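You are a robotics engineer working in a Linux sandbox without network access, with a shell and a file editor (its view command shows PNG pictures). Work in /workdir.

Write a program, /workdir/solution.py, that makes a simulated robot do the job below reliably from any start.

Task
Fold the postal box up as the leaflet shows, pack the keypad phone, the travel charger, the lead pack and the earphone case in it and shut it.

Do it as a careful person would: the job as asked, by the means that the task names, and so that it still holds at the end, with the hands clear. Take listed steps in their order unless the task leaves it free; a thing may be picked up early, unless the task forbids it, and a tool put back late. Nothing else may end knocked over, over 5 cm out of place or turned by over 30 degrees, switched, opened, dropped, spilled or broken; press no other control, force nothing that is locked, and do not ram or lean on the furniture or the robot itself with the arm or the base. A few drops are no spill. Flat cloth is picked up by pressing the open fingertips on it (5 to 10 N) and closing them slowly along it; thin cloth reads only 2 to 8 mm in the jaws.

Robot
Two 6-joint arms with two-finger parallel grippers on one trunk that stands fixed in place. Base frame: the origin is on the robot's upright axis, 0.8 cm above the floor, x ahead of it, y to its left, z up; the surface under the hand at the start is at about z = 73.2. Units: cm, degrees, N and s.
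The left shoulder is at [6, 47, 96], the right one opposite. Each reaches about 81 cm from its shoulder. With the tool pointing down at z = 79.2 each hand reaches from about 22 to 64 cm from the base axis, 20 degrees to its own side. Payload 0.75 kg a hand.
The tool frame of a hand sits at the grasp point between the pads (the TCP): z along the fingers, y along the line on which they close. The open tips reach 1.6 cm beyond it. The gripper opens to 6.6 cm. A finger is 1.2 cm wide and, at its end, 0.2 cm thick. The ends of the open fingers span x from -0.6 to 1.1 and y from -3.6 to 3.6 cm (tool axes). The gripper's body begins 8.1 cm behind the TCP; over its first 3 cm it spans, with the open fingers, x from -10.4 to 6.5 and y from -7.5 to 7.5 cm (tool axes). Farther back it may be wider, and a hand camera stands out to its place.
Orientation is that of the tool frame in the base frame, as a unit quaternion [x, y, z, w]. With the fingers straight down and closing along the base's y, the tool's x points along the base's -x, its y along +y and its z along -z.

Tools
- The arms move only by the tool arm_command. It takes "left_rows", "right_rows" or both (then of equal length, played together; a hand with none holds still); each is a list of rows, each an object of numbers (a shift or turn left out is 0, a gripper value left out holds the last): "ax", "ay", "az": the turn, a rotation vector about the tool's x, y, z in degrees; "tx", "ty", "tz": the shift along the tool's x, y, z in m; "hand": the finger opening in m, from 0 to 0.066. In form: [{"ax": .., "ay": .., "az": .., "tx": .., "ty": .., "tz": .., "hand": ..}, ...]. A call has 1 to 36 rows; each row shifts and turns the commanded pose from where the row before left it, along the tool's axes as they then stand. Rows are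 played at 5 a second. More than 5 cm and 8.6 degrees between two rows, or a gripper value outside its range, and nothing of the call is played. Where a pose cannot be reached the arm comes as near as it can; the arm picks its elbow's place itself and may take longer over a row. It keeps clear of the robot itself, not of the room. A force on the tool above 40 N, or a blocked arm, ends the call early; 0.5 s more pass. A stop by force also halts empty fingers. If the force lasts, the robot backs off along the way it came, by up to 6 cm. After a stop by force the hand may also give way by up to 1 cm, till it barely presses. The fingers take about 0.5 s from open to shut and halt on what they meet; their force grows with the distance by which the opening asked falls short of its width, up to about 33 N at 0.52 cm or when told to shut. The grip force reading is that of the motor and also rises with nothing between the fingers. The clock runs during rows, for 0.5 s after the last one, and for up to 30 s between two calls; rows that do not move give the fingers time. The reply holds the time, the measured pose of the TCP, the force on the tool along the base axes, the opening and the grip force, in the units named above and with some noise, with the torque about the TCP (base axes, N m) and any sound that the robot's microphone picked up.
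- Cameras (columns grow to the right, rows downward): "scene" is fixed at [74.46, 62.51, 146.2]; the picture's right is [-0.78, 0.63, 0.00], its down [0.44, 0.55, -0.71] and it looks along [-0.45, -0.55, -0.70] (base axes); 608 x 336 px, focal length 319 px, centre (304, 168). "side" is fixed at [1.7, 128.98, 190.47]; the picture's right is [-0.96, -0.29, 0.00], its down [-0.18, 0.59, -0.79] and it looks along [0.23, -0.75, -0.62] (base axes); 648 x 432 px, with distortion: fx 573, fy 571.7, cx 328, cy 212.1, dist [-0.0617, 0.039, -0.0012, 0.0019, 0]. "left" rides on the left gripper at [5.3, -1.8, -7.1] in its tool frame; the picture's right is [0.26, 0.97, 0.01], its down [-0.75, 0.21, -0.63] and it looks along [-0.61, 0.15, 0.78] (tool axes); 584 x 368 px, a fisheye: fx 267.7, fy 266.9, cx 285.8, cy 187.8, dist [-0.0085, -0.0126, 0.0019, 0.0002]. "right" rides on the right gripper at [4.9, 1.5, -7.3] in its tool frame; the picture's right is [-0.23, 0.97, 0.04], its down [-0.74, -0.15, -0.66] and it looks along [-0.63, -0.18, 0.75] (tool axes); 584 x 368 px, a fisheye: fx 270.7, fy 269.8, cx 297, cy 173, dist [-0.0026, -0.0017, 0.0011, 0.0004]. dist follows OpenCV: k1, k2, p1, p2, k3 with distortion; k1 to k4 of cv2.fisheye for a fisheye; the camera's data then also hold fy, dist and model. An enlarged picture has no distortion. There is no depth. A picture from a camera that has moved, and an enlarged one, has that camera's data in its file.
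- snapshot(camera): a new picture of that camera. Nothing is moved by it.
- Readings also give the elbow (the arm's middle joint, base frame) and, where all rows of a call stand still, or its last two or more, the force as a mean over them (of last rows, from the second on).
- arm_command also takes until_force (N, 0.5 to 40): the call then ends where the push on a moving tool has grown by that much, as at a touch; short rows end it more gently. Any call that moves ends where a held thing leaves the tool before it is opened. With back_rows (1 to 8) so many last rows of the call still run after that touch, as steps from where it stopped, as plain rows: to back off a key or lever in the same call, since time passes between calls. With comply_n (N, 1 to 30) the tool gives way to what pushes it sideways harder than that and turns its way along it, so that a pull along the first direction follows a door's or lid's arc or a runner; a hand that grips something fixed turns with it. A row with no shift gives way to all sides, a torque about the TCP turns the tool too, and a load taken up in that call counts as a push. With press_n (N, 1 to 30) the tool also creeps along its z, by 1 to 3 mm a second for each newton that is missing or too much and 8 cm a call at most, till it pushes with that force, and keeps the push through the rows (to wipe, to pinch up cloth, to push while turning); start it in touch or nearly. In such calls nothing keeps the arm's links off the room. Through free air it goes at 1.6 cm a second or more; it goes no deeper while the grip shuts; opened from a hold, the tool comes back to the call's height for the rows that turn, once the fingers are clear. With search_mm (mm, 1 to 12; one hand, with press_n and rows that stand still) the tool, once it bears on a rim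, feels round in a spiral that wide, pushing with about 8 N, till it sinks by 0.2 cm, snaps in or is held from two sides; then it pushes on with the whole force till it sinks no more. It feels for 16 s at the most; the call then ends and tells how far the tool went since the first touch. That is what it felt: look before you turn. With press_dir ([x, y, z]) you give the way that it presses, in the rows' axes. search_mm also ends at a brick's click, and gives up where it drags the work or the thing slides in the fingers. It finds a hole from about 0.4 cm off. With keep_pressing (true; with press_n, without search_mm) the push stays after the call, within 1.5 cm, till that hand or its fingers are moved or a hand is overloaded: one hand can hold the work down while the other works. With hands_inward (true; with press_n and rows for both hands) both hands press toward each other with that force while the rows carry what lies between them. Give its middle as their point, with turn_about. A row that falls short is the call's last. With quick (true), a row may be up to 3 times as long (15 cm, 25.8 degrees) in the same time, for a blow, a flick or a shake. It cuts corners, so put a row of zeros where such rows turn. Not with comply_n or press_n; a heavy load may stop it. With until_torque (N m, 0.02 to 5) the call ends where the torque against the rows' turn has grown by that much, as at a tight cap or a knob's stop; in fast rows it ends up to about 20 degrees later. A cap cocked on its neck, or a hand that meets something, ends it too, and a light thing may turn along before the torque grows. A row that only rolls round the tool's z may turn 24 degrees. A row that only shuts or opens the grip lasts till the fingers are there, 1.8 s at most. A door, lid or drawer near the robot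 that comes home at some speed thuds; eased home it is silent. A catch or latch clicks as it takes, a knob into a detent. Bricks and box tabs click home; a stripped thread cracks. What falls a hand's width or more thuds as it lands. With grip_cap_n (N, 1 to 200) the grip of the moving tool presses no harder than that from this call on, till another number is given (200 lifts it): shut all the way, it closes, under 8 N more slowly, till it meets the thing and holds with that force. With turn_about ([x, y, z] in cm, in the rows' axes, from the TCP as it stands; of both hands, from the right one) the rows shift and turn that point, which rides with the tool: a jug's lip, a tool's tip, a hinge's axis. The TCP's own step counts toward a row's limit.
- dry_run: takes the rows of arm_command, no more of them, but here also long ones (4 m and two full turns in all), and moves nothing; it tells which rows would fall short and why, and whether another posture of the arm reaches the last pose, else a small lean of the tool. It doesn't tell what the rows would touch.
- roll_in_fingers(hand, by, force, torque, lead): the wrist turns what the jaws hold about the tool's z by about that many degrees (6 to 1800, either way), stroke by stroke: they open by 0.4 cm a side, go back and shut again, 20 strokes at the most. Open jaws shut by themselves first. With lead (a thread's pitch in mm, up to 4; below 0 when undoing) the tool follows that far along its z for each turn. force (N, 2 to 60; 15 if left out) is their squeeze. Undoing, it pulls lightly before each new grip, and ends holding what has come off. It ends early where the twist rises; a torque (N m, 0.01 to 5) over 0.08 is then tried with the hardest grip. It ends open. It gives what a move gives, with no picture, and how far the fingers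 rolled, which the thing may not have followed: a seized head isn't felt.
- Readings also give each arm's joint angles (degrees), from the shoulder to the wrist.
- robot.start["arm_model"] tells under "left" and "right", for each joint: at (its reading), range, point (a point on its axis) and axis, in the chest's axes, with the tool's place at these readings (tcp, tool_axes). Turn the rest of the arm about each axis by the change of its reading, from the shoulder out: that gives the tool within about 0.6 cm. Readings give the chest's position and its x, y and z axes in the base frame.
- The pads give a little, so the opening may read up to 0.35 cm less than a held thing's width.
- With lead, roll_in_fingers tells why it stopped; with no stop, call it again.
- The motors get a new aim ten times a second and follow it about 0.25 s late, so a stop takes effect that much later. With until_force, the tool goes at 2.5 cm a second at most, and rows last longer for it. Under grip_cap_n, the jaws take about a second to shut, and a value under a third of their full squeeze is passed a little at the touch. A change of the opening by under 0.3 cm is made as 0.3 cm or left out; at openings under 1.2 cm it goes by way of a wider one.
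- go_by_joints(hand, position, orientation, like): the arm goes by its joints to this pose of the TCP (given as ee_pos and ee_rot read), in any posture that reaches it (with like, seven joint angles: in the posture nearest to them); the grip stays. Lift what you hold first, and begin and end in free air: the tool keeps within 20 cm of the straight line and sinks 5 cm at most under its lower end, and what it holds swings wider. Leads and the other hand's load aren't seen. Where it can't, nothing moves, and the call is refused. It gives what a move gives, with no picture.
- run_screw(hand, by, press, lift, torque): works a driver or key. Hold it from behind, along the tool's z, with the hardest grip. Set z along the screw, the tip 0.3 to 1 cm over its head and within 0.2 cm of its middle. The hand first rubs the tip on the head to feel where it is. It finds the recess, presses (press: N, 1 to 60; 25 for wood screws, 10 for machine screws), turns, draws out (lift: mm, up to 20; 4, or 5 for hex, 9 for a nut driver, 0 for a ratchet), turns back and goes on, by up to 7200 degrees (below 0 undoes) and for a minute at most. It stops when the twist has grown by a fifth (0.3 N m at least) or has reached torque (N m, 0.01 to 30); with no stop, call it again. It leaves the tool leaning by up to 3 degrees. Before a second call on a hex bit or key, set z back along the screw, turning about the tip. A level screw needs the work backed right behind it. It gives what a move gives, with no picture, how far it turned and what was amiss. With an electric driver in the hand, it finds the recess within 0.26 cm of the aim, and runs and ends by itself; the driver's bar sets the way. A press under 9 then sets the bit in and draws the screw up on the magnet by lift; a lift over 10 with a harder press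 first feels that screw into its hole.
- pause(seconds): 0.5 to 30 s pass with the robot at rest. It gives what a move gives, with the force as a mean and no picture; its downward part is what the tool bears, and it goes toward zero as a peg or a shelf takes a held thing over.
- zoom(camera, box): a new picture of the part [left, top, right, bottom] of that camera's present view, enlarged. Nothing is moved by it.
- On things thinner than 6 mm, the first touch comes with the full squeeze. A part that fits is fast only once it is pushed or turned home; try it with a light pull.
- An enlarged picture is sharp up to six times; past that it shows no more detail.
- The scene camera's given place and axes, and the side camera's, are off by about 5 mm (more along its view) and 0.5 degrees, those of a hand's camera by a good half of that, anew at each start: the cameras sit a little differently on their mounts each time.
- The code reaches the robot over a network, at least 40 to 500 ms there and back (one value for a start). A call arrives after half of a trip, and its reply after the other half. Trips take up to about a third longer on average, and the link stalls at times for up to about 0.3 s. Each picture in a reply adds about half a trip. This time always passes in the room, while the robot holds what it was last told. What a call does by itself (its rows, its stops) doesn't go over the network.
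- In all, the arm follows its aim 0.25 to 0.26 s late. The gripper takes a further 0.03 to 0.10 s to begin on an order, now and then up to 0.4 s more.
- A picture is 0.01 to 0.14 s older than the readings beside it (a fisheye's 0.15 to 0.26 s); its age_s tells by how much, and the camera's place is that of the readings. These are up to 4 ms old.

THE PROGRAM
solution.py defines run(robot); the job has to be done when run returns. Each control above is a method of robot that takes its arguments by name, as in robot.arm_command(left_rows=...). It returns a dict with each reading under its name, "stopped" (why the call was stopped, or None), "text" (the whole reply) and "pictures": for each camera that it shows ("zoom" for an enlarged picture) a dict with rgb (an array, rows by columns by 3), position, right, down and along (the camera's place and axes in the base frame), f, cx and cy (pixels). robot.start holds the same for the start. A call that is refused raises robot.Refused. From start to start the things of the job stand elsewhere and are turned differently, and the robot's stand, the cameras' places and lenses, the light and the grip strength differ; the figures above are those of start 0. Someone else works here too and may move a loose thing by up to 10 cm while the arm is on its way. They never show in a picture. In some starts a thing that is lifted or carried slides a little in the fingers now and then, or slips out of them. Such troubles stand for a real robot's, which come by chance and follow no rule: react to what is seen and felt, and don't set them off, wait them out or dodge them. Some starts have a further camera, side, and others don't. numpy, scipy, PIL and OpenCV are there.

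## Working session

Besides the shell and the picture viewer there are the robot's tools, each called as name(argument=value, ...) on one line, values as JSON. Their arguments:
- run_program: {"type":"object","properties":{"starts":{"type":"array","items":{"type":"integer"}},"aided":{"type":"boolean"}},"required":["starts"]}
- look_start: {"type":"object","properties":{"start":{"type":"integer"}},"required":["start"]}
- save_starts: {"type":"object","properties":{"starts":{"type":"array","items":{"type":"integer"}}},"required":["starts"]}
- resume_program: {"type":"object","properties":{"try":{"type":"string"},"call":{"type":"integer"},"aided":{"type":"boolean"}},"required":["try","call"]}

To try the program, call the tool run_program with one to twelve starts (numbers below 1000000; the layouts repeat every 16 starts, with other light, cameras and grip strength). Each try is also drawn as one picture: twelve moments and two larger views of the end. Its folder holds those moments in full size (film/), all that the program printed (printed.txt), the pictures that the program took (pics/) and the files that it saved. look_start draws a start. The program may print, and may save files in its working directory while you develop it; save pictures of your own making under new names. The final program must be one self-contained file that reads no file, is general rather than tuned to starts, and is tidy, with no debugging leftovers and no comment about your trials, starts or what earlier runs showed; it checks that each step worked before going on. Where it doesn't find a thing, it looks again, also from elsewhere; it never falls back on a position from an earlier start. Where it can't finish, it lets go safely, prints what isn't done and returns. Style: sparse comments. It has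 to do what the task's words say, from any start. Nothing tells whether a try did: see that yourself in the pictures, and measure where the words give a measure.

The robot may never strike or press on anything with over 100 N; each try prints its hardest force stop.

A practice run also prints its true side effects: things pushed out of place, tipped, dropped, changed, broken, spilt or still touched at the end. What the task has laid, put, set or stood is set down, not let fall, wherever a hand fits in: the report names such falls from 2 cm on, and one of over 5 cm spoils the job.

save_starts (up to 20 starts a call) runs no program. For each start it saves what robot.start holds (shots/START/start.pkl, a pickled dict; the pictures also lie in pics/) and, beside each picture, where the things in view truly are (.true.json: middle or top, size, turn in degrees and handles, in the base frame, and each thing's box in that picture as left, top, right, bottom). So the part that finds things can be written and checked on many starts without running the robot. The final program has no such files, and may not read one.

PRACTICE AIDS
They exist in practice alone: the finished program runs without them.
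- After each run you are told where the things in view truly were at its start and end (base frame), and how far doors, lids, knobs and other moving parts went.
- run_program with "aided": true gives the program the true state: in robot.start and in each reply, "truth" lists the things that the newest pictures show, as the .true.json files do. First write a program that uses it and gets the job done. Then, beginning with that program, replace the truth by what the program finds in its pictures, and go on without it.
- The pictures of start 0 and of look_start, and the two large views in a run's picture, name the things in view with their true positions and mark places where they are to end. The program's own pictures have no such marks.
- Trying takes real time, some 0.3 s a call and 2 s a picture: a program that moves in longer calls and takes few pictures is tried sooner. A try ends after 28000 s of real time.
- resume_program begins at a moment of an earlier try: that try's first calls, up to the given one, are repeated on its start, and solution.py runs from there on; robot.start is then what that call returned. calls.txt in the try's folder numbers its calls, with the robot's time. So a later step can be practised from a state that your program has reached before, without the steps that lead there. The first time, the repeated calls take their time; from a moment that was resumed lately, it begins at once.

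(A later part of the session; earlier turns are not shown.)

```bash
cd /workdir; cat src/i_fold.py src/j_job.py
```

```text
class Folder(Handler):
    """Carries out the moves on the box."""

    def play(self, arm, stages, jaws=True, more=0, rest=0, step=0.7, angle=5.0):
        """Plays stages while the other hand takes up what the table's friction cannot; returns how far it trails."""
        place, holder = self.box.place, self.other(arm)
        poses = place @ [stage.pose for stage in stages]
        points = [apply(T, TIP_Z * Z) if stage.point is None else apply(place, stage.point) for stage, T in zip(stages, poses)]
        forces = np.array([stage.push + more * stage.way for stage in stages]) @ place[:3, :3].T
        tracks = {arm: self.track(arm, poses, wrench(forces, points - poses[:, :3, 3]),
                                  [stage.opening for stage in stages] if jaws else None, step, angle)}
        if holder.engaged:
            level = np.array([push[:3] * (1, 1, 0) for _, push, _ in tracks[arm]])
            shares = np.linspace(1, 0, 11)[:, None, None] * (1 - 2.5 / np.maximum(norm(level), 2.5))[:, None]
            pushes = wrench(holder.push[2] * Z - shares * level, TIP_Z * holder.goal[:3, 2]).swapaxes(0, 1)
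            tracks[holder] = [(holder.aim, row[short_of(holder.MOST_GIVE, holder.give(holder.aim, row)[1]).argmin()], None)
                              for row in pushes]
        self.send(tracks, rest)
        self.note(arm, stages[-1], more)
        return self.trailing(arm, points[-1])

    def trailing(self, arm, point):
        return (point - apply(arm.pose @ inv(arm.goal), point)) @ self.box.place[:3, :3]

    def drive(self, arm, stages, piece, stuck=4.0):
        """Plays stages piece by piece; what the hand trails by is made up partly by force and partly by way."""
        force = lead = 0
        for i in list(range(0, len(stages), piece)) + [-1, -1]:
            part = stages[i:][:piece]
            soft = arm.give(arm.aim, wrench(self.box.place[:3, :3] @ part[-1].way))[1]
            miss = self.play(arm, part, more=np.clip(force + lead / soft, -5, 14))
            lag = miss @ part[-1].way
            if part[-1] is stages[-1] and lag < 0.15 or norm(miss) > 2.5 and lag < 0 or lag > stuck:
                break
            share = 1 / (1 + 25 * soft ** 2)
            force, lead = force + 0.7 * lag * (1 - share) / soft, lead + 0.7 * lag * share
        return miss

    def prepare(self, move):
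        """Finds a stance; where there is none, makes room and moves the box first."""
        p = self.stance(move)
        for _ in range(3):
            p = self.stance(move, p) if p.fault > 0.3 else p
            if p.fault < 0.5:
                break
            target, better = self.place_for(move)
            if better.fault > p.fault - 0.3:
                break
            tips = [apply(target @ stage.pose, np.vstack(fingers(stage.opening))[::8]) for stage in move.stages(better)]
            self.clear(np.vstack(tips + [apply(blend(self.box.place, target, t), self.box.points()) for t in (0.3, 0.65, 1)]))
            self.carry(target)
            if move.item:
                move.item = self.locate(move.item.name)
            p = self.stance(move, better)
        if p.fault > 4:
            raise Failed('the hands find no room')
        return p

    def clear(self, taken):
        sights = self.overview()
        for name in ITEMS:
            if name not in self.packed:
                self.find_item(name, sights)
                if distance([self.items[name].solid], taken).min() < 1.2:
                    self.set_aside(name, [taken])

    def carry(self, target):
        for share in (1, 0.5, 0.25):
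            goal, angles = blend(self.box.place, target, share), self.box.angles
            if max(np.divide(gap(self.box.place, goal), (0.6, 2))) < 1:
                return
            moves = [Carry(self.box, name, goal) for name in ('side+', 'side-', 'front') if angles[name] > 70]
            moves += [Drag(self.box, goal)] * (angles['back'] < 5)
            move, p = min(((move, self.stance(move)) for move in moves), key=lambda pair: pair[1].score + 0.3 * bool(pair[0].hold))
            if p.fault < 1 / share:
                break
        before = self.box.place
        (self.drag if move.hold else self.pull)(move, p)
        self.box.place = goal
        for arm in self.arms:
            self.withdraw(arm)
        self.look()
        for name in self.packed:
            self.items[name].place = self.box.place @ inv(before) @ self.items[name].place

    def pull(self, move, p):
        self.park(self.other(p.arm))
        self.hover(p.arm, move.grip(p), 4.0)
        self.confirm()
        self.descend(p.arm, move.grip(p), 3.5)
        self.jaws(p.arm, 0)
        self.play(p.arm, move.stages(p, 8), False, step=1.2, angle=3)
        self.settle(p.arm, 0.3)
        self.jaws(p.arm, 4.0)

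    def drag(self, move, p):
        spots, tracks = {p.arm: move.grip(p), self.other(p.arm): move.hold.pose(p)}, {}
        far, wide = gap(np.eye(4), move.lift)
        lifts = np.array([stage.lift for stage in move.stages(p, int(far + wide / 2) + 3)])
        for arm, T in spots.items():
            self.press(arm, T, move.hold.force)
            poses = self.box.place @ lifts @ T
            ways = np.gradient(poses[:, :3, 3], axis=0)
            pushes = wrench(move.hold.force * (0.25 * ways / (norm(ways)[:, None] + 0.05) - Z))
            tracks[arm] = [(q, push, None) for q, push in zip(arm.joints(poses), pushes)]
        self.confirm()
        self.send(tracks)

    def confirm(self, within=2.0):
        """Looks whether the box is still in its place; a hand that has gone to look comes back."""
        before, waiting = self.box.place, [(arm, arm.goal, arm.asked) for arm in self.arms]
        if not self.look() or gap(before, self.box.place)[0] > within:
            raise Failed('the box has moved')
        for arm, T, opening in waiting:
            if gap(arm.goal, T)[0] > 1:
                self.travel(arm, T, opening)

    def lift(self, move, p):
        """Takes a flat panel up by friction, far enough for its edge to stay off the table."""
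        arm = p.arm
        for thrust in move.thrust * np.array([1, 1.25, 0.8, 1.4, 1]):
            if not move.flat():
                return
            self.descend(arm, move.beside(p).pose)
            flat = move.stage(p, {}, move.first_lean, 0, -6)
            self.play(arm, [flat._replace(pose=shift(z=-0.4) @ move.beside(p).pose), move.stage(p, {}, move.first_lean, thrust, -6),
                            move.stage(p, {}, p.lean, thrust, -1)], step=0.3, angle=3)
            self.play(arm, [move.lifted(p, t * move.top, thrust) for t in (0.15, 0.4, 0.7, 1)], step=2, angle=8)
            self.play(arm, [move.lifted(p, 0.7 * move.top, 0.3 * thrust), move.beside(p)], step=0.4)
            self.look([group._replace(low=0, high=min(group.high, self.box.angles[group.names[0]] + 42)) for group in move.loose])
        raise Failed(f'the {move.name} does not come up')

    def begin(self, move):
        p = self.prepare(move)
        self.press(self.other(p.arm), move.hold.pose(p), move.hold.force)
        self.hover(p.arm, *move.stages(p)[0][:2])
        self.confirm()
        return p

    def swing(self, move):
        p = self.begin(move)
        self.lift(move, p)
        if move.beside(p).opening != p.arm.asked:
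            self.withdraw(p.arm)
            self.hover(p.arm, *move.beside(p)[:2])
        self.descend(p.arm, move.beside(p).pose)
        self.drive(p.arm, move.stroke(p), 4)
        return p

    def sweep(self, move):
        p = self.swing(move)
        self.box.angles.update({name: max(set_after(angle), self.box.angles[name]) for name, angle in move.bent(move.to).items()})
        self.play(p.arm, [move.swung(p, angle) for angle in np.linspace(move.to, move.edge()[1] - 15, 9)[1:]], step=1.5)
        self.withdraw(p.arm)

    def roll(self, move):
        p = self.swing(move)
        self.drive(p.arm, [move.rolled(p, t) for t in np.linspace(0, 4, 12)], 3)
        holder = self.other(p.arm)
        self.move(holder, holder.goal, 0.3 * holder.push)
        self.play(p.arm, [move.rolled(p, t) for t in np.linspace(4, 5, 6)])
        for force in (0, 10, 14, 18, 20):
            self.jaws(p.arm, 0, rest=3)
            if force and not self.heard:
                # The tabs stand over their slots; rocking the grip draws them down.
                self.play(p.arm, [move.rolled(p, 7)], False, force, angle=2)
            self.send({p.arm: [(p.arm.aim, FREE, p.arm.opening + wider) for wider in np.repeat((0.35, 0.7, 1.05), 3)]})
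            if self.heard:
                break
            self.play(p.arm, [move.rolled(p, 6)], False)
        self.box.angles.update(LOCKED)
        self.play(p.arm, [move.rolled(p, 3.5)._replace(push=np.zeros(3))])
        self.withdraw(p.arm)

    def tuck(self, move):
        p = self.begin(move)
        stages = move.stroke(p)
        self.descend(p.arm, stages[0].pose)
        self.drive(p.arm, stages[1:], 5)
        self.play(p.arm, [move.stage(p, angle)._replace(push=np.zeros(3)) for angle in (140, 110, 80)], step=1.5)
        self.withdraw(p.arm)

    def put(self, move):
        if not self.in_reach(move.item):
            if not self.set_aside(move.item.name, []):
                self.carry(shift(-4, -10 * np.sign(move.item.place[1, 3])) @ self.box.place)
            return
        p = self.prepare(move)
        self.transfer(p, move.item, self.box.place @ move.slot @ turn(Z, p.flip), True)

    def together(self, places, *stages):
        """Plays a stage for each hand, by where that hand takes the box to be; returns how far each trails."""
        tracks, points = {}, {}
        for (arm, place), stage in zip(places.items(), stages):
            T, points[arm] = place @ stage.pose, apply(place, stage.point)
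            tracks[arm] = self.track(arm, T, wrench(place[:3, :3] @ stage.push, points[arm] - T[:3, 3]), stage.opening, 0.4, 2.5)
        self.send(tracks)
        self.note(arm, stages[-1])
        return {arm: self.trailing(arm, point) for arm, point in points.items()}

    def bring_lid(self, move, p):
        """The box slides against the front hand meanwhile; returns where each hand has felt it."""
        rear, front = p.arm, self.other(p.arm)
        self.hover(front, Guide.pose(p), 0)
        front.engaged = True
        self.hover(rear, *move.beside(p)[:2])
        self.confirm()
        self.descend(front, Guide.pose(p))
        self.descend(rear, move.beside(p).pose)
        miss = self.drive(rear, move.stroke(p), 4)
        if miss[2] < -1:
            raise Failed('the wings do not go in')
        self.box.angles.update(move.bent(move.to))
        touched = apply(inv(self.box.place) @ front.pose, TIP_Z * Z)[1] + WALL_Y + HALF
        places = {rear: self.box.place @ shift(y=-miss[1]), front: self.box.place @ shift(y=touched)}
        self.together({rear: places[rear]}, move.behind(p, 0.5, 1.5))
        self.withdraw(front)
        self.confirm(1.5)
        return places

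    def lead_flap(self, move, p, places):
        front, lid = self.other(p.arm), max(self.box.angles['lid'], 68)

        def pinch(*how):
            stage = move.pinch(p, *how)
            return self.together(places, move.behind(p, max(stage.push[1], 0) + 0.8), stage)[front]

        astride = move.pinch(p, lid, 55)
        self.hover(front, *astride[:2])
        self.descend(front, inv(self.box.place) @ places[front] @ astride.pose, 3)
        for most in (99, 108, 117):
            for flap in (72, 90, most):
                if pinch(lid, flap, 3, 0.8)[1] > 0.9:
                    raise Failed('the flap is caught')
                self.settle(front, 0.25, 1)
            for arm in places:
                self.settle(arm, tries=1)
            if pinch(80, most)[2] > -0.9:
                break
        else:
            raise Failed('the flap does not go in')
        for how in ((83, 70, 1.8, 2), (84, 40, 2.5, 2), (88, 35, 3.5, 3), (91, 35, 3.5, 5), (89, 35, 3.5, 0)):
            pinch(*how)
        self.box.angles.update(back=88, lid=92, flap=88)

    def shut(self, move):
        self.box.angles['flap'] = min(self.box.angles['flap'], 70)
        p = self.prepare(move)
        front = self.other(p.arm)
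        try:
            self.lead_flap(move, p, self.bring_lid(move, p))
        finally:
            # A lid that does not hold gets the room and the time to show it.
            if front.engaged:
                self.withdraw(front)
                self.move(front, self.box.place @ Guide.pose(p, -13, 13, 25, front.asked))
            self.clear_hands()
            self.robot.pause(seconds=10)


ON_BASE, ON_LID = Press((-7, 0, 7), (-6, 0, 6)), Press((-7, 0, 7), (16, 21.7, 27))
WALLS, WINGS = ['side+', 'side-'], ['wing+', 'wing-']
EARS = [end + ' ear' + tag for end in ('front', 'back') for tag in '+-']


class Job(Folder):
    """The leaflet's steps, each repeated till the pictures show it done."""

    def attempt(self, work, move):
        try:
            work(move)
            self.baffled = False
        except Failed as trouble:
            self.baffled = True
            print('trying again:', trouble)
        self.release()
        self.look(move.loose)

    def fold(self, names, least, work, plan):
        """Works on creases, the handiest first; plan makes the move from a crease's name and its tries so far."""
        tries = dict.fromkeys(names, 0)
        while True:
            due = [name for name in names if self.box.angles[name] < least - 1.5 * tries[name]]
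            if not due:
                return
            name = min(due, key=lambda name: self.stance(plan(name, 0)).score) if due[1:] else due[0]
            if tries[name] == 5:
                raise Failed(f'the {name} does not stay folded')
            self.attempt(work, plan(name, tries[name]))
            tries[name] += 1

    def raise_sides(self):
        self.fold(WALLS, 87, self.sweep, lambda name, tries: Sweep(self.box, name, ON_BASE, 171 + 2 * tries))

    def turn_in_ears(self):
        self.fold(EARS, 86, self.tuck, lambda name, tries: Tuck(self.box, name, ON_BASE, 169 + 2 * tries))
        self.fold(WALLS, 87, self.sweep, lambda name, tries: Sweep(self.box, name, ON_BASE, 97 + 18 * tries))

    def repeat(self, done, work, plan, trouble):
        for _ in range(3):
            if not done():
                self.attempt(work, plan())
        if not done():
            raise Failed(trouble)

    def roll_front_wall(self):
        self.repeat(lambda: self.heard and self.box.angles['front'] > 82, self.roll, lambda: Roll(self.box, ON_BASE),
                    'the front wall does not lock')
        self.box.angles.update(LOCKED)

    def fold_lid_edges(self):
        self.fold(WINGS, 89, self.sweep, lambda name, tries: Sweep(self.box, name, ON_LID, 172 + 2 * tries))
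        self.fold(['flap'], 55, self.sweep, lambda name, tries: Sweep(self.box, name, Press((-7, 0, 7), (17.5, 20, 24)), 122 + 6 * tries))

    def raise_back_wall(self):
        self.fold(['back'], 20, self.sweep, lambda name, tries: Lid(self.box, Press((-7, 0, 7), (-5, 0, 4), 15), 120 + 5 * tries))

    @staticmethod
    def slot(item):
        """Two rows, with room for the fingers beside each thing."""
        long, wide = item.size[:2] / 2
        x, y, yaw = {'earphone case': (8.4 - wide, 3.7, 90), 'keypad phone': (long - 9.4, 6.8 - wide, 0),
                     'lead pack': (long - 9.2, wide - 5.2, 0), 'travel charger': (5.2, wide - 5.1, 0)}[item.name]
        return shift(x, y, HALF) @ turn(Z, yaw)

    def check_packed(self, name):
        item = self.locate(name)
        corners = apply(inv(self.box.place), item.corners(-0.4))
        self.packed.discard(name)
        if (outside_by(rectangle(-10.6, 10.6, -7.5, 8), corners) < 0).all():
            self.packed.add(name)
        return name in self.packed

    def pack(self):
        for name in ('earphone case', 'keypad phone', 'lead pack', 'travel charger') * 2:
            for _ in range(4):
                if not self.check_packed(name):
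                    self.attempt(self.put, Put(self.items[name], self.slot(self.items[name])))
                else:
                    break
        if len(self.packed) < len(ITEMS):
            raise Failed('not in the box: ' + ', '.join(set(ITEMS) - self.packed))

    def is_shut(self):
        back, lid = self.box.angles['back'], self.box.angles['lid']
        return back > 80 and back + lid > 175

    def shut_lid(self):
        self.look([Loose([name], self.box.angles[name] - 14, self.box.angles[name] + 14) for name in ('back', 'lid')])
        self.repeat(self.is_shut, self.shut, lambda: Shut(self.box), 'the lid does not stay shut')


def run(robot):
    job = Job(robot)
    steps = [job.survey, job.raise_sides, job.turn_in_ears, job.roll_front_wall, job.fold_lid_edges, job.raise_back_wall,
             job.pack, job.shut_lid]
    for _ in range(4):
        try:
            while steps:
                steps[0]()
                steps.pop(0)
            return
        except (Failed, robot.Refused) as trouble:
            print(trouble)
        finally:
            job.clear_hands()
    print('not done:', ', '.join(step.__name__.replace('_', ' ') for step in steps))
```

```bash
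cd /workdir; cat src/g_moves.py src/h_plan.py
```

```text
# One moment of a move, in the box's frame: the working hand, the creases as bent then, the push that it takes.
Stage = namedtuple('Stage', 'pose opening bent push point way lift held', defaults=(None, np.zeros(3), None, np.zeros(3), np.eye(4), ()))
Loose = namedtuple('Loose', 'names low high')
CREASE_STIFFNESS = 0.009
SPIN = (0, 180)
LOCKED = {'front': 89.5, 'rim': 84, 'inner': 95, 'front ear+': 90, 'front ear-': 90, 'side+': 89, 'side-': 89}


def hand(frame, pitch, spin=0):
    """The tool with its fingertips about a frame's origin, closing along its y and tilted about that line."""
    return frame @ shift(z=0.5 * abs(sin(pitch))) @ turn(Y, pitch) @ pose(DOWN) @ turn(Z, spin) @ shift(-0.28, 0, -TIP_Z)


def set_after(bend):
    return 0.6 * max(bend - 15, 0)


def spring(box, name, angle):
    return CREASE_STIFFNESS * WIDTH[name] * max(angle - max(box.angles[name], set_after(angle)), 0)


class Press:
    """Shut fingers that hold a flat panel on the table."""

    def __init__(self, xs, ys, force=30):
        self.ranges = dict(hold_x=xs, hold_y=ys, hold_turn=(-270, 0, 270), hold_lean=(-35, 0, 35), hold_pitch=(-40, 0, 40))
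        self.force = force

    @staticmethod
    def pose(p):
        return hand(shift(p.hold_x, p.hold_y, HALF) @ turn(Z, p.hold_turn) @ turn(X, p.hold_lean), p.hold_pitch)


class Move:
    """A way of working: what the other hand holds, what it takes up, and the creases that it leaves in doubt."""

    hold = item = None
    loose = ()

    @property
    def choices(self):
        return {**self.ranges, **(self.hold.ranges if self.hold else {})}


class Sweep(Move):
    """A fingertip takes a flat panel up by its cut edge, gets under it and carries it round its crease."""

    def __init__(self, box, name, hold, to, top=38, thrust=None):
        self.box, self.name, self.hold, self.to, self.top = box, name, hold, to, top
        self.thrust = thrust or 2.2 * WIDTH[name] / LENGTH[name]
        self.last, self.first_lean, self.upright, self.narrow = name, -4, 110, 3.0
        ears = [ear for ear in PANELS if PANELS[ear][0] == name and box.angles[ear] < 20]
        self.dragging = 5 * len(ears) * name.startswith('side')
        self.loose = [Loose([name], 0, 112)] + [Loose(ears, -49, 0)] * bool(ears)
        self.ranges = dict(along=(-3.2, 0, 3.2), pitch=(-35, 0, 35), lean=(-36, -30, -21), last_lean=(-25, -8, -2), spin=SPIN)

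    def bent(self, angle):
        return {self.name: angle}

    def edge(self, bent=None):
        """The cut edge in the crease's frame, and the slope of the panel that it belongs to."""
        T = inv(self.box.crease(self.name)) @ self.box.crease(self.last, bent)
        T = T @ turn(X, {**self.box.angles, **(bent or {})}[self.last])
        return apply(T, (0, LENGTH[self.last], -HALF)), (np.degrees(np.arctan2(T[2, 1], T[1, 1])) + 45) % 360 - 45

    def stage(self, p, bent, lean, thrust=0, lift=0, depth=0, opening=WIDE, inner=False):
        """The edge lies on a finger, depth from its tip; on a panel steeper than the finger, the tip pushes."""
        crease, (edge, angle) = self.box.crease(self.name), self.edge(bent)
        slope, panel = np.maximum(angle, (114 if inner else 84) + lean), crease[:3, :3] @ rot(X, angle)
        tip = edge + vec(p.along, -depth * cos(slope), -depth * sin(slope))
        tip[..., 2] = np.maximum(tip[..., 2], -HALF - 0.17 * sin(lean))
        frame = crease @ pose(p=tip) @ turn(X, lean) @ shift(y=opening / 2 if inner else -opening / 2)
        return Stage(hand(frame, p.pitch, p.spin), opening, bent, panel @ (0, -thrust, lift), apply(crease, tip), panel[:, 2])

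    def flat(self):
        return self.edge()[0][2] < 0.4

    def beside(self, p):
        stage = self.stage(p, {}, self.first_lean) if self.flat() else self.swung(p, self.edge()[1])
        return Stage(pose(p=0.7 * self.box.crease(self.name)[:3, 1] + 0.4 * Z) @ stage.pose, stage.opening)

    def lifted(self, p, angle, thrust):
        return self.stage(p, self.bent(angle), p.lean + 0.7 * max(angle - 30, 0), thrust, min(angle / 12, 1) * 0.55 * self.thrust, 0.1)

    def swung(self, p, angle):
        edge, rest = self.edge()
        depth = np.interp(angle, (rest + 25, rest + 55), (min(edge[2] + HALF, 1.2), 1.2)) + np.interp(angle, (70, 110), (0, 0.5))
        bent, lean = self.bent(angle), p.lean + (p.last_lean - p.lean) * min(angle / self.upright, 1)
        lift = spring(self.box, self.last, bent[self.last]) / (LENGTH[self.last] - np.interp(angle, (60, 80), (0, depth)))
        lift += np.interp(angle, (125, 160), (0, self.dragging))
        return self.stage(p, bent, lean, np.interp(angle, (15, 45), (0.25 * self.thrust, 0)), lift, depth,
                          np.interp(angle, (90, 130), (WIDE, self.narrow)))

    def stroke(self, p):
        rest = self.edge()[1]
        return [self.swung(p, angle) for angle in np.r_[rest, np.linspace(rest, self.to, int((self.to - rest) / 5) + 2)]]

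    def stages(self, p):
        return [self.beside(p)] + [self.stage(p, {}, p.lean, self.thrust)] * int(self.flat()) + [
            self.swung(p, angle) for angle in np.linspace(self.edge()[1], self.to, 4)[1:]]


class Roll(Sweep):
    """The inner finger raises the front wall against the sides and turns the inner wall down; the outer one comes to back it."""

    # The inner fingertip's distance from the wall and its height, the lean, two creases, the push inward and down.
    PATH = [(3.1, 6.0, -35, 70, 0, 5, 1), (3.1, 5.0, -24, 88, 3, 4.5, 3), (3.1, 3.8, -8, 92, 25, 2.5, 6),
            (3.1, 1.9, 8, 92, 55, 0.5, 5), (3.0, 0.15, 16, 92, 58, 0, 4), (0.84, 0.6, 14, 72, 108, -1.5, 0),
            (0.84, 1.6, 12, 72, 108, 0, 0), (0.84, 1.1, 26, 84, 96, 0, 0)]

    def __init__(self, box, hold):
        # A wall that is already curled is raised by the outer finger.
        self.curled = box.angles['rim'] + box.angles['inner'] > 58
        super().__init__(box, 'front', hold, 89 if self.curled else 163, 48, 3.5)
        self.last, self.upright, self.narrow = 'front' if self.curled else 'inner', 85, WIDE
        self.loose = [Loose(['front'], 0, 98), Loose(['rim', 'inner'], 0, 98)]
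        self.ranges.update(lean=(-40, -34, -28), last_lean=(-42, -37, -34))

    def bent(self, angle):
        if self.curled:
            return {'front': angle}
        front, rim, inner = (self.box.angles[name] for name in ('front', 'rim', 'inner'))
        flex = np.clip((angle - front - rim - inner) / 5, 0, 6)
        front = min(angle - rim - inner - 2 * flex, 93)
        return {'front': front, 'rim': angle - front - inner - flex, 'inner': inner + flex}

    def swung(self, p, angle):
        if self.curled:
            return super().swung(p, angle)
        depth = np.interp(angle, (55, 95), (min(self.edge()[0][2], 1.5), 2.7))
        return self.stage(p, self.bent(angle), p.last_lean, np.interp(angle, (15, 60), (1.5, 0)), np.interp(angle, (100, 120), (1, 4)),
                          depth, np.interp(angle, (50, 85), (0, 4)), True)

    def rolled(self, p, t):
        inside, height, lean, rim, inner, inward, down = (np.interp(t, range(len(self.PATH)), row) for row in zip(*self.PATH))
        crease, tip = self.box.crease('front'), vec(p.along, -inside, height)
        opening = max((inside + 0.2) / cos(lean), (inside + 0.2) * cos(lean) + (5 - height) * sin(lean - 6))
        return Stage(hand(crease @ pose(p=tip) @ turn(X, lean) @ shift(y=opening / 2), p.pitch, p.spin), opening,
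                     {'front': 90, 'rim': rim, 'inner': inner}, crease[:3, :3] @ (0, -inward, -down), apply(crease, tip), -Z)

    def stroke(self, p):
        closing = [self.stage(p, self.bent(self.to), p.last_lean, 0, 4, 1.2, opening) for opening in (5.9, 5.2, 4.5)]
        return super().stroke(p) + closing * int(self.curled)

    def stages(self, p):
        return super().stages(p) + [self.rolled(p, 4)]


class Lid(Sweep):
    """The lid raises the back wall, and then comes over the tray."""

    def __init__(self, box, hold, to):
        super().__init__(box, 'back', hold, to, 48, 3.5)
        self.last, self.first_lean = 'lid', -38
        self.loose = [Loose(['back'], 0, 98), Loose(['lid'], -7, 98)]
        self.ranges.update(lean=(-50, -44, -38), last_lean=(-48, -40, -20))

    def bent(self, angle):
        lid = max(angle - 90, self.box.angles['lid'])
        return {'back': angle - lid, 'lid': lid}

    def swung(self, p, angle):
        lean = p.lean + (p.last_lean - p.lean) * np.interp(angle, (90, 180), (0, 1))
        depth = min(np.interp(angle, (60, 135, 160), (2.2, 4, 7)), 1.2 * self.edge(self.bent(angle))[0][2])
        return self.stage(p, self.bent(angle), lean, 0, 0.8, depth)


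class Guide:
    """The hand in front of the box, by the place of its upper fingertip."""

    ranges = dict(hold_pitch=(-45, 0, 45), hold_spin=SPIN)
    force = 3

    @staticmethod
    def pose(p, y=-9.3, z=3.6, lean=38, opening=0):
        return hand(shift(0, y, z) @ turn(X, lean) @ shift(y=-opening / 2), p.hold_pitch, p.hold_spin)


class Shut(Lid):
    """One hand brings the lid over and holds the back wall upright; the other pinches the flap in and leads it down."""

    def __init__(self, box):
        super().__init__(box, Guide, 90 + max(box.angles['lid'], 62))
        self.ranges = dict(along=(-0.3, 0, 0.3), pitch=(-35, 0, 35), lean=(-68, -62, -57), spin=SPIN)

    def swung(self, p, angle):
        if angle > 120 and self.bent(angle)['back'] > 80:
            return self.behind(p, 5, 2.5, angle)
        # A lid that has been shut before is pushed near its crease, or its wings would come down on the ears.
        share = np.interp(self.box.angles['lid'], (20, 45), (1, 0.4))
        reach = np.interp(angle, (75, 120), (12.3, 5.3))
        return self.stage(p, self.bent(angle), p.lean, 0, 8 / reach, LENGTH['lid'] - share * reach, share * WIDE, True)

    def behind(self, p, forward, down=0, angle=None):
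        tip, angle = vec(p.along, WALL_Y + HALF, 3.5), angle or self.to
        frame = pose(p=tip) @ turn(X, p.lean - (39 + p.lean) * (angle - 120) / 32) @ shift(y=-WIDE / 2)
        return Stage(hand(frame, p.pitch, p.spin), WIDE, self.bent(angle), vec(0, -forward, -down), tip, -Z)

    def pinch(self, p, lid, flap, reach=3.0, down=1.5):
        """The upper fingertip is on the lid, the lower one on the flap."""
        top = self.box.crease('flap', {'back': 90, 'lid': lid})
        face = top @ turn(X, flap)
        upper, lower = apply(top, (0, -3.2, -HALF)), apply(face, (0, reach, -HALF))
        span, push = upper - lower, down * top[:3, 2] + spring(self.box, 'flap', flap) / 2.4 * face[:3, 2]
        return Stage(Guide.pose(p, *upper[1:], np.degrees(np.arctan2(span[2], span[1])), norm(span)), norm(span),
                     {'back': 90, 'lid': lid, 'flap': flap}, push, (upper + lower) / 2)

    def stages(self, p):
        return super().stages(p) + [self.behind(p, 5)._replace(held=held) for held in ((-6.5, 13.5, 5), (-9, 11, 35))]


class Tuck(Move):
    """A fingertip leads an ear round the end of its wall, low down: pushed higher up, the wall tips and the ear digs in."""

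    ranges = dict(pitch=(14, 25, 42), last_lean=(10, 22, 28), spin=SPIN)

    def __init__(self, box, name, hold, to):
        self.box, self.name, self.hold, self.to = box, name, hold, to
        wall = PANELS[name][0]
        self.loose = [Loose([name], -49, 119), Loose([wall], box.angles[wall], box.angles[wall])]

    def stage(self, p, angle):
        _, _, way, outline = PANELS[self.name]
        out, end = np.sign(outline[0, 0]), way[1]
        along, onward = vec(-out * sin(angle), end * cos(angle), 0), -vec(out * cos(angle), end * sin(angle), 0)
        tip = vec(out * SIDE_X, end * EAR_Y, 1.6) + 4.4 * along - (0.2 + 0.45 * abs(sin(angle))) * onward
        opening, lean = np.interp(angle, (60, 130), (5.5, 2.0)), np.interp(angle, (90, 150), (0, 1)) * p.last_lean
        frame = pose(p=tip) @ turn(Z, 90) @ turn(X, -out * lean) @ shift(y=out * opening / 2)
        return Stage(hand(frame, end * p.pitch, p.spin), opening, {self.name: max(angle + 10, self.box.angles[self.name])},
                     onward * spring(self.box, self.name, angle) / 4.4, tip, onward)

    def stroke(self, p, count=16):
        return [self.stage(p, angle) for angle in np.linspace(self.box.angles[self.name] - 30, self.to, count)]

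    def stages(self, p):
        return self.stroke(p, 3) + [self.stage(p, 120)]


class Carry(Move):
    """The box slides to a new place, held by a standing panel."""

    opening = 2.5

    def __init__(self, box, handle, target):
        self.box, self.handle, self.lift = box, handle, inv(box.place) @ target
        span = WIDTH[handle] / 2 - 3.5
        self.ranges = dict(along=(-span, 0, span), pitch=(-45, 0, 45), spin=SPIN)

    def grip(self, p):
        frame = self.box.crease(self.handle) @ turn(X, self.box.angles[self.handle] - 90)
        return hand(frame @ shift(p.along, 0, LENGTH[self.handle] - 2.6), p.pitch, p.spin)

    def stages(self, p, count=4):
        lifts = [blend(np.eye(4), self.lift, t) for t in np.linspace(0, 1, count)]
        return [Stage(lift @ self.grip(p), self.opening, lift=lift) for lift in lifts]


class Drag(Carry):
    """The flat blank slides along under the fingertips of both hands."""

    opening, hold = 0, Press((-9, 0, 9), (-8, -3, 6), 7)

    def __init__(self, box, target):
        super().__init__(box, 'lid', target)
        self.ranges = dict(x=(-9, 0, 9), y=(16, 22, 28), spin=(-270, 0, 270), lean=(-35, 0, 35), pitch=(-40, 0, 40))

    def grip(self, p):
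        return hand(shift(p.x, p.y, HALF) @ turn(Z, p.spin) @ turn(X, p.lean), p.pitch)


class Put(Move):
    """A thing is taken across its width and set down at a place in the box's frame."""

    ranges = dict(along=(-0.7, 0, 0.7), pitch=(-40, 0, 40), spin=SPIN, flip=SPIN)

    def __init__(self, item, slot=None):
        self.item, self.slot = item, slot

    @staticmethod
    def grip(p):
        return hand(shift(p.along, 0, 0.4), p.pitch, p.spin)

    def stages(self, p):
        return [Stage(self.slot @ turn(Z, p.flip) @ self.grip(p), self.item.size[1])]


class Planner(Rig):
    """Chooses the hands' stances for a move, and the place where the box has to lie for it."""

    def grasp_cost(self, arm, item, T, place):
        return self.hand_cost(arm, T, WIDE, self.box.solids(), place, but=item)[0]

    def move_cost(self, move, worker, p, place):
        holder, last = self.other(worker), None
        cost = self.grasp_cost(worker, move.item, move.item.place @ move.grip(p), place) if move.item else 0
        for stage in move.stages(p):
            panels, push = self.box.solids(stage.bent, stage.lift), place[..., :3, :3] @ stage.push
            more, q = self.hand_cost(worker, place @ stage.pose, stage.opening, panels, place, but=move.item)
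            more += 0.15 * short_of(4.5, worker.give(q, wrench(push))[1])
            balls = worker.balls(q, stage.opening)
            more += short_of(distance(panels, apply(inv(place), balls[0][..., -14:, :])), 5.5).max(-1)
            more += short_of(distance(self.fixtures + self.walls + [PLATFORM], apply(place @ stage.lift, self.box.outline(stage.bent))), 1.0).max(-1)
            if stage.point is not None:
                tip = carried(place, stage.point)
                more += short_of(-outside_by(self.top, tip), 1.5) * (tip[..., 2] < self.table + 0.3)
            if move.hold:
                T = stage.lift @ move.hold.pose(p, *stage.held)
                held, held_q = self.hand_cost(holder, place @ T, 0, panels, place)
                if last is None:
                    held += sum(self.hand_cost(holder, place @ T @ shift(z=-back), 0, panels, place, 0.9)[0] for back in (2, 7))
                    held += short_of(-outside_by(self.top, (place @ T)[..., :3, 3]), 2.0)
                sunk = holder.kin.forward(held_q + holder.give(held_q, wrench(-0.8 * move.hold.force * Z))[0])
                more += held + short_of(distance([PLATFORM], apply(sunk, np.vstack(HOUSINGS))), 2.5).max(-1)
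                more += 0.01 * short_of(15, abs(np.cross((stage.pose - T)[..., :3, 3], stage.push)[..., 2]))
                more += 0.05 * short_of(5.5, holder.give(held_q, wrench(-0.7 * move.hold.force * Z - 0.4 * push * (1, 1, 0)))[1])
                more += 0.5 * self.crowding(balls, holder.balls(held_q, 0))
                q = np.concatenate([q, held_q], -1)
            cost, last = np.maximum(cost, more) + 0.1 * more + (0 if last is None else 0.1 * short_of(100, np.abs(q - last).max(-1))), q
        return cost

    def place_cost(self, place, items):
        """The box should lie on the table, though its lid may stick out, and rather not where a thing is."""
        tray, lid = (-outside_by(self.top, apply(place, block((-SIDE_X, SIDE_X), ys, [0]))).max(-1) for ys in ((-WALL_Y, WALL_Y), [FLAP_Y]))
        cost = short_of(tray, 2.0) + (self.box.angles['back'] < 15) * (0.03 * short_of(lid, 2.0) + short_of(lid, -9.0))
        for item in items:
            cost = cost + 0.04 * short_of(distance([item.solid], apply(place, self.box.points())).min(-1), 3).clip(0, 3)
        return cost

    def by_either(self, cost_of, ranges, rounds=22, hint=None):
        options = [SimpleNamespace(**vars(self.search(lambda p: cost_of(arm, p), ranges, rounds, hint=hint)), arm=arm) for arm in self.arms]
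        return min(options, key=lambda best: best.score)

    def stance(self, move, hint=None):
        """After a failure, other values are liked than before."""
        ranges = {name: (r[0], self.random.triangular(*r), r[2]) if self.baffled and r[2:] else r for name, r in move.choices.items()}
        return self.by_either(lambda arm, p: self.move_cost(move, arm, p, self.box.place), ranges, hint=hint)

    def place_for(self, move):
        here = self.box.place

        def place(p):
            return shift(p.dx, p.dy) @ here @ shift(y=8) @ turn(Z, p.yaw) @ shift(y=-8)

        def seek(dy=(-35, 0, 35), yaw=(-75, 0, 75), hint=None):
            return self.by_either(lambda arm, p: self.move_cost(move, arm, p, place(p)) + self.place_cost(place(p), lying),
                                  dict(dx=(-20, 0, 20), dy=dy, yaw=yaw, **move.choices), 30, hint)

        items, self.items = self.items, {}
        lying = [item for name, item in items.items() if name not in self.packed]
        best = seek()
        if best.fault > 0.7:
            parts = [seek((y - 17, y, y + 17), (yaw - 25, yaw, yaw + 25)) for y in (-17, 17) for yaw in (-50, 0, 50)]
            best = seek(hint=min(parts + [best], key=lambda p: p.fault + 0.005 * abs(p.yaw)))
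        self.items = items
        return place(best), best
```

```bash
cd /workdir; cat src/h_y_handle.py src/x_dev.py src/x_job.py; cat sm.sh rg.sh why.py
```

```text
FREE = np.zeros(6)


class Handler(Surveyor):
    """Brings a hand to its work, and takes the things from one place to another."""

    def gather(self):
        for arm in self.arms:
            if arm.drift > 0.01 and not any(each.engaged for each in self.arms):
                self.realign(arm)
                if arm.drift > 0.2:
                    self.park(arm)
                    self.realign(arm)

    def hover(self, arm, T, opening):
        self.gather()
        self.travel(arm, self.box.place @ T @ shift(z=-7), opening)

    def descend(self, arm, T, short=1.2):
        self.move(arm, self.box.place @ T @ shift(z=-short))
        self.settle(arm)
        self.move(arm, self.box.place @ T, step=short / 3)
        arm.engaged = True

    def press(self, arm, T, force):
        self.hover(arm, T, 0)
        self.descend(arm, T)
        self.move(arm, arm.goal, wrench(-min(force, 18) * Z, TIP_Z * arm.goal[:3, 2]))
        if force > 18:
            most = min(26 / norm(arm.force), 4.9 / arm.give(arm.aim, arm.push)[1], force / 18)
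            self.move(arm, arm.goal, arm.push * max(most, 0.9))

    def withdraw(self, arm):
        if not arm.engaged:
            return
        if arm.push.any():
            self.move(arm, arm.goal, FREE)
        self.move(arm, arm.goal @ shift(z=[-1.5, -7]), step=1.6)
        arm.engaged, arm.bias = False, FREE

    def release(self):
        """The hand that presses harder leaves last."""
        for arm in sorted(self.arms, key=lambda arm: -arm.push[2]):
            with suppress(Failed, self.robot.Refused):
                self.withdraw(arm)

    def clear_hands(self):
        self.release()
        for arm in self.arms:
            with suppress(Failed, self.robot.Refused):
                self.park(arm)

    def pick(self, p, item):
        arm = p.arm
        T = item.place @ Put.grip(p)
        self.gather()
        self.travel(arm, T @ shift(3, 0, -11), WIDE, rest=2)
        if not self.find_item(item.name, [self.snap(arm)], item.on_edge) or gap(item.place, self.items[item.name].place)[0] > 1.2:
            raise Failed(f'the {item.name} has moved')
        for T in T @ shift(y=[0, 0.5, -0.5]):
            arm.bias = FREE
            self.move(arm, shift(z=item.size[2] + 3) @ T)
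            self.descend(arm, inv(self.box.place) @ shift(z=item.size[2] - 1.3) @ T, 1.8)
            self.settle(arm, 0.5, 1)
            if (arm.pose - arm.goal)[2, 3] < 0.55:
                break
        else:
            raise Failed(f'the fingers do not get round the {item.name}')
        self.move(arm, T, step=0.4)
        self.jaws(arm, 0, rest=5, grip_cap_n=9)
        if abs(arm.opening - item.size[1]) > 1.3:
            raise Failed(f'the {item.name} is not in the jaws')
        arm.load = self.items[item.name] = item

    def flight(self, arm, target, grip):
        """The hand's poses on the lowest easy way of its load, bowed round what stands high and turning either way."""
        item, t = arm.load, np.linspace(0, 1, 25)
        straight = np.array([blend(item.place, target, share) for share in t])
        card, panels = apply(self.box.place, self.box.points()), self.box.solids(None, self.box.place)

        def way(bow, extra):
            places = shift(bow * sin(180 * t)) @ straight @ turn(Z, extra * t)
            off, tops = outside_by(item.outline(), apply(inv(places), card)), card[:, 2] - self.table
            heights = np.maximum(np.where(off < 3.5, tops + 1.3, 3.3), np.where(off < 9, tops - 5, 0)).max(1)
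            poses = shift(z=heights) @ places @ grip
            cost, q = self.hand_cost(arm, poses, WIDE, panels, room=1, but=item)
            cost += short_of(-outside_by(self.top, places[:, :3, 3]), 4) + 0.05 * heights
            return cost.max() + 0.003 * np.abs(np.diff(q, axis=0)).sum(), poses

        return min((way(*option) for option in product((0, -5, -10, -16, 5, 10), (0, 360, -360))), key=lambda entry: entry[0])[1]

    def fly(self, arm, target, grip):
        self.move(arm, self.flight(arm, target, grip), step=1.6, angle=7)
        self.settle(arm)
        arm.load.place = target
        if arm.opening < 1:
            raise Failed(f'the {arm.load.name} has slipped out')

    def transfer(self, p, item, target, boxed=False):
        """Takes a thing to a target; one in the box goes with the box if that is moved meanwhile."""
        arm, grip, slot = p.arm, Put.grip(p), inv(self.box.place) @ target
        self.park(self.other(arm))
        try:
            self.pick(p, item)
            self.move(arm, shift(z=0.8) @ arm.goal, step=0.4)
            self.fly(arm, target, grip)
            if boxed:
                self.look()
                target = self.box.place @ slot
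                if gap(item.place, target)[0] > 0.5:
                    self.fly(arm, target, grip)
            self.move(arm, shift(z=[2.5, 0.6]) @ target @ grip, step=1)
            self.settle(arm, 0.2, 1)
            self.move(arm, shift(z=-0.1) @ target @ grip, step=0.25)
            self.jaws(arm, arm.opening + 0.7, rest=2)
        finally:
            if arm.load:
                spot = arm.pose @ inv(grip)
                item.place = shift(*spot[:2, 3], self.table) @ turn(Z, heading(spot))
            self.let_go(arm)

    def let_go(self, arm):
        """Sets down what the hand still holds, and lifts the fingers clear."""
        held, arm.load = arm.load and arm.asked == 0 and arm.opening > 1, None
        if held:
            self.move(arm, shift(z=self.table + 2.2 - arm.goal[2, 3]) @ arm.goal, step=0.5)
        if arm.engaged:
            self.jaws(arm, arm.asked or arm.opening + 1, grip_cap_n=200)
            self.move(arm, shift(z=[2.5, 8]) @ arm.goal, step=1.2)
        arm.engaged, arm.bias = False, FREE

    def in_reach(self, item):
        return self.by_either(lambda arm, p: self.hand_cost(arm, item.place @ Put.grip(p), WIDE, [], but=item)[0], Put.ranges).fault < 0.7

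    def set_aside(self, name, taken):
        """Moves a thing away from the points that the work will take up; one that cannot be grasped slides under the fingertips."""
        item, card = self.locate(name), apply(self.box.place, self.box.points())
        radius, others, grasped = item.size[0] / 2, self.things(item) + self.fixtures, self.in_reach(item)

        def place(p, share=1.0):
            return shift(share * p.dx, share * p.dy) @ item.place @ turn(Z, grasped * p.yaw)

        def touch(p):
            return Put.grip(p) if grasped else hand(shift(z=item.size[2]) @ turn(Z, p.way) @ turn(X, p.lean), p.slant)

        def free(T, pts):
            middle = T[:, :3, 3]
            return np.min([norm(middle[:, None, :2] - pts[:, :2]).min(1) - 2, distance(others, middle), -outside_by(self.top, middle)], 0)

        def cost(arm, p):
            hands = [(item.place @ touch(p), WIDE * grasped), (place(p) @ touch(p), 0), (place(p) @ Put.grip(p), WIDE)]
            total = sum(self.hand_cost(arm, T, opening, self.box.solids(), self.box.place, but=item)[0] for T, opening in hands)
            total += 0.2 * short_of(59, norm((place(p)[:, :3, 3] - arm.kin.shoulder)[:, :2]))
            total += 0 if grasped else sum(short_of(free(place(p, share), card), radius - 1) for share in (0.3, 0.65))
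            return total + short_of(free(place(p), np.vstack([card, *taken])), radius + 3)

        ranges = dict(yaw=(-90, 0, 90), **Put.ranges, **({} if grasped else dict(way=(-270, 0, 270), lean=(-40, 0, 40), slant=(-62, 0, 62))))
        p = self.by_either(cost, dict(dx=(-30, 0, 30), dy=(-40, 0, 40), **ranges), 35)
        if p.fault > 3:
            return False
        if grasped:
            self.transfer(p, item, place(p))
        else:
            self.park(self.other(p.arm))
            self.press(p.arm, inv(self.box.place) @ item.place @ touch(p), 4)
            self.move(p.arm, place(p) @ touch(p), step=0.8)
            self.withdraw(p.arm)
            item.place = place(p)
        return True
import pickle
LOG=[]
def _slim(r): return {**r,'pictures':{k:{a:b for a,b in v.items() if a!='rgb'} for k,v in r.get('pictures',{}).items()}}
class Rec:
    def __init__(s,robot):
        s.r=robot; s.start=robot.start; s.Refused=robot.Refused; s.n=0; s.truth={}
        LOG.append(('start',{},_slim(robot.start),0))
    def __getattr__(s,name):
        def f(**kw):
            s.n+=1
            r=getattr(s.r,name)(**kw)
            LOG.append((name,kw,_slim(r),s.n))
            if name=='arm_command':
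                s.truth={}
                for l in r['text'].split('\n'):
                    if 'short by' in l or 'thud' in l or 'crack' in l: print('  TEXT',s.n,l[:10],l[-90:])
            s.truth.update({t['name']:t for t in r.get('truth',[])})
            return r
        return f
    def save(s):
        pickle.dump(LOG,open('log.pkl','wb'))
import json, time, traceback, glob
def show(p): return ' '.join(f'{k.replace("hold_","h")}={v:.1f}' if k!='arm' else v.side for k,v in vars(p).items())
def tname(k):
    n=k.replace('postal box ','').replace('lid ','').replace('wall top','rim').replace(' wall','')
    if n.startswith('left '): n=n[5:]+'-'
    if n.startswith('right '): n=n[6:]+'+'
    return n
class _P(pickle.Pickler):
    def persistent_id(s,o):
        if isinstance(o,type) and globals().get(o.__name__) is o and o.__module__==Rec.__module__: return o.__name__
class _U(pickle.Unpickler):
    def persistent_load(s,n): return globals()[n]
STEPS='survey raise_sides turn_in_ears roll_front_wall fold_lid_edges raise_back_wall pack shut_lid'.split()
class Dev(Job):
    walls=[];verbose=1;watch=();off=np.eye(4);step='survey'
    def dump(s,name):
        r=s.robot;s.n=r.n;s.robot=None;rep=s.reply;s.reply={k:v for k,v in rep.items() if k!='pictures'}
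        for c in s.stands: c.view.rgb=None
        for a in s.arms: a.picture=dict(a.picture,rgb=a.picture['rgb'].shape)
        _P(open(name+'.ck','wb')).dump(s.__dict__);s.robot=r;s.fill()
    def fill(s):
        for a in s.arms: a.picture['rgb']=np.zeros(a.picture['rgb'],np.uint8)
    def ck(s,name):
        s.dump(str(s.robot.n));print('CK',s.robot.n,name,'t=%.0f'%s.reply['clock'],flush=True)
    @classmethod
    def load(c,robot,f):
        s=c.__new__(c);s.__dict__=_U(open('/workdir/runs/'+f+'.ck','rb')).load();s.robot=robot;robot.n=s.n
        for a in s.arms:
            if not hasattr(a,'picture'): a.picture=dict(json.load(open('/workdir/runs/073_'+f[4:].split('/')[0]+'/pics/000_%s.json'%a.side)),rgb=(368,584,3))
        s.fill();s.__dict__.setdefault("baffled",False);[(a.__dict__.setdefault("drift",.1),a.__dict__.setdefault("posture",[*a.q[:2],0,*a.q[2:]])) for a in s.arms]
        return s
    @classmethod
    def auto(c,robot,*names):
        return c.load(robot,min(names,key=lambda f:abs(c.load(robot,f).reply['clock']-robot.start['clock'])))
    def attempt(s,work,move):
        s.ck(type(move).__name__+' '+(getattr(move,'name','') or move.item.name)+' '+str(getattr(move,'to','')));super().attempt(work,move)
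    def prepare(s,move):
        p=super().prepare(move);print(' plan',show(p));return p
    def place_for(s,move):
        T,p=super().place_for(move);print(' place',s.box.place[:2,3].round(1),heading(s.box.place).round(),'->',T[:2,3].round(1),heading(T).round(),'fault %.1f'%p.fault);return T,p
    def transfer(s,p,item,target,*a):
        print(' transfer',s.robot.n,item.name,item.place[:2,3].round(1),'->',target[:2,3].round(1),show(p));super().transfer(p,item,target,*a)
    def locate(s,name):
        n=s.robot.n;it=super().locate(name);t=s.robot.truth.get(name)
        if t: print('  item',s.robot.n,name,'calls',s.robot.n-n,'err',(apply(s.off,t['centre'])-it.place[:3,3])[:2].round(1),round(wrap(heading(it.place)-90-t['yaw'],180)),(it.size[1::-1]-t['size'][:2]).round(1),'box',apply(inv(s.box.place),it.place[:3,3])[:2].round(1),'tilt',t['tilt'])
        return it
    def tangles(s,T): return {tname(t['name']):t['now'] for t in T if 'now' in t and t['name'].startswith('postal')}
    def tplace(s):
        b=s.robot.truth.get('postal box');return b and [s.off@shift(*b['centre'])@turn(Z,b['yaw']),b['tilt']]
    def survey(s):
        super().survey();T=s.tplace()
        if T: s.off=s.box.place@inv(T[0]);print('survey',s.robot.n,(s.box.place-T[0])[:3,3].round(2))
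    def note(s,arm,stage,more=0):
        A=s.tangles(s.reply.get('truth',[]));e=s.box.place[:3,:3].T@(arm.pose[:3,3]-arm.goal[:3,3]);T=s.tplace()
        bb=' box %s %d %s'%((inv(s.box.place)@T[0])[:3,3].round(1),round(heading(inv(s.box.place)@T[0])),T[1]) if T else ''
        print('    .',s.robot.n,' '.join('%s %.0f/%.0f'%(k,v,A.get(k,np.nan)) for k,v in (stage.bent or {}).items()),'flap %.0f'%A.get('flap',np.nan) if s.step=='shut_lid' else '','e',e.round(1),'w',arm.opening,'m%.1f'%more,bb,'CLICK'*bool(s.heard and s.step=='roll_front_wall'))
    def look(s,loose=()):
        s.loose=loose;s.dump('look%d'%s.robot.n);return super().look(loose)
    def measure(s,sights,loose):
        ok=super().measure(sights,loose);A=s.tangles(s.robot.truth.values());T=s.tplace();E=s.box.angles
        D=inv(s.box.place)@T[0] if T else np.eye(4)
        bad=[k for k in A if abs(A[k]-E[k])>4]
        print('  look',s.robot.n,s.box.place[:2,3].round(1),heading(s.box.place).round(),'d%.2f'%norm(D[:2,3]),'ag%.2f'%s.agreement(sights),'' if ok else 'UNSURE',' '.join('%s=%.0f/%.0f'%(k,E[k],A.get(k,np.nan))+'!'*(k in bad) for k in dict.fromkeys([*(n for g in loose for n in g.names),*bad])))
        return ok
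    def go(s,last='shut_lid'):
        for k in STEPS[STEPS.index(s.step):STEPS.index(last)+1]: getattr(s,k)()
def _wrap(k,f):
    def g(s):
        s.step=k;f(s);print('DONE',k,s.robot.n,'t=%.0f'%s.reply['clock'],flush=True)
    g.__name__=k;return g
for _k in STEPS: setattr(Dev,_k,_wrap(_k,getattr(Dev,_k)))
_run=run
def run(robot):
    import sys
    robot=Rec(robot);so=sys.stdout;sys.stdout=open('dev.txt','w')
    try: main(robot)
    except Exception: traceback.print_exc(limit=-2,file=so);traceback.print_exc(limit=-4,file=sys.stdout)
    finally: robot.save();sys.stdout.close();sys.stdout=so
def _once(s):
    s.attempt(s.shut,Shut(s.box));r=s.robot.pause(seconds=10);print('END',s.tangles(s.robot.snapshot(camera='scene').get('truth',[])))
Dev.once=_once
# one-paragraph summary of a run's dev log
for r in "$@"; do echo "== $r $(ls /workdir/runs/$r/pics | grep -c '^000_side.png')side"; awk '/^CK/{printf " %s:%s",$2,($3=="Put"?$5:($3=="Tuck"?substr($4,1,1) $5:($3=="Sweep"?$4:$3)));next} /^ place/{printf " [mv]";next} /^trying again/{s=$0;sub(/trying again: /,"",s);sub(/ \(the readings.*/,"",s);sub(/ hand.: the force.*/,"",s);sub(/stopped in row /,"F",s);printf " {%s}",substr(s,1,60);next} /^  TEXT/{printf " T";next} /UNSURE/{printf " ?";next} /^  look/{printf ".";next} /^(DONE|survey|  *)/{next} {printf " <<%s>>",substr($0,1,90)} END{print ""}' /workdir/runs/$r/dev.txt; done
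# rg.sh RUN ckA ckB : dev log between two checkpoints
awk -v a=$2 -v b=$3 '/^CK/{on=($2>=a&&$2<b)} on' /workdir/runs/$1/dev.txt | tr -s ' ' | sed 's/ m0.0//; s/ (the readings.*//' | cut -c1-${4:-170}
exec(open('/workdir/lib.py').read())
import linecache
def why(f):
    g=globals();old=g['short_of'];out={}
    def spy(v,l):
        r=old(v,l);fr=sys._getframe(1)
        if np.size(r) and np.max(r)>0.05:
            up=fr.f_back
            while up.f_code.co_name not in('move_cost','<lambda>','why'): up=up.f_back
            k=(linecache.getline(fr.f_code.co_filename,fr.f_lineno).strip()[:75],up.f_lineno,int(np.argmax(r)));out.setdefault(k,[]).append(round(float(np.max(r)),1))
        return r
    g['short_of']=spy
    try: c=f()
    finally: g['short_of']=old
    for k,v in out.items(): print('     ',k,v)
    return c
def one(p): return SimpleNamespace(**{k:np.array([v]) for k,v in vars(p).items() if k!='arm'})
def newleaf(J):
    if len(J.fixtures)>2 and abs(J.fixtures[0][3,:3]-J.fixtures[1][3,:3]).max()<1e-6:
        T=inv(np.linalg.lstsq(prism(rectangle(0,19.3,-21.2,21.2),-1,.3*26.5),J.fixtures[0],rcond=None)[0]);J.fixtures=[LEAFLET@inv(T)]+J.fixtures[3:]
```

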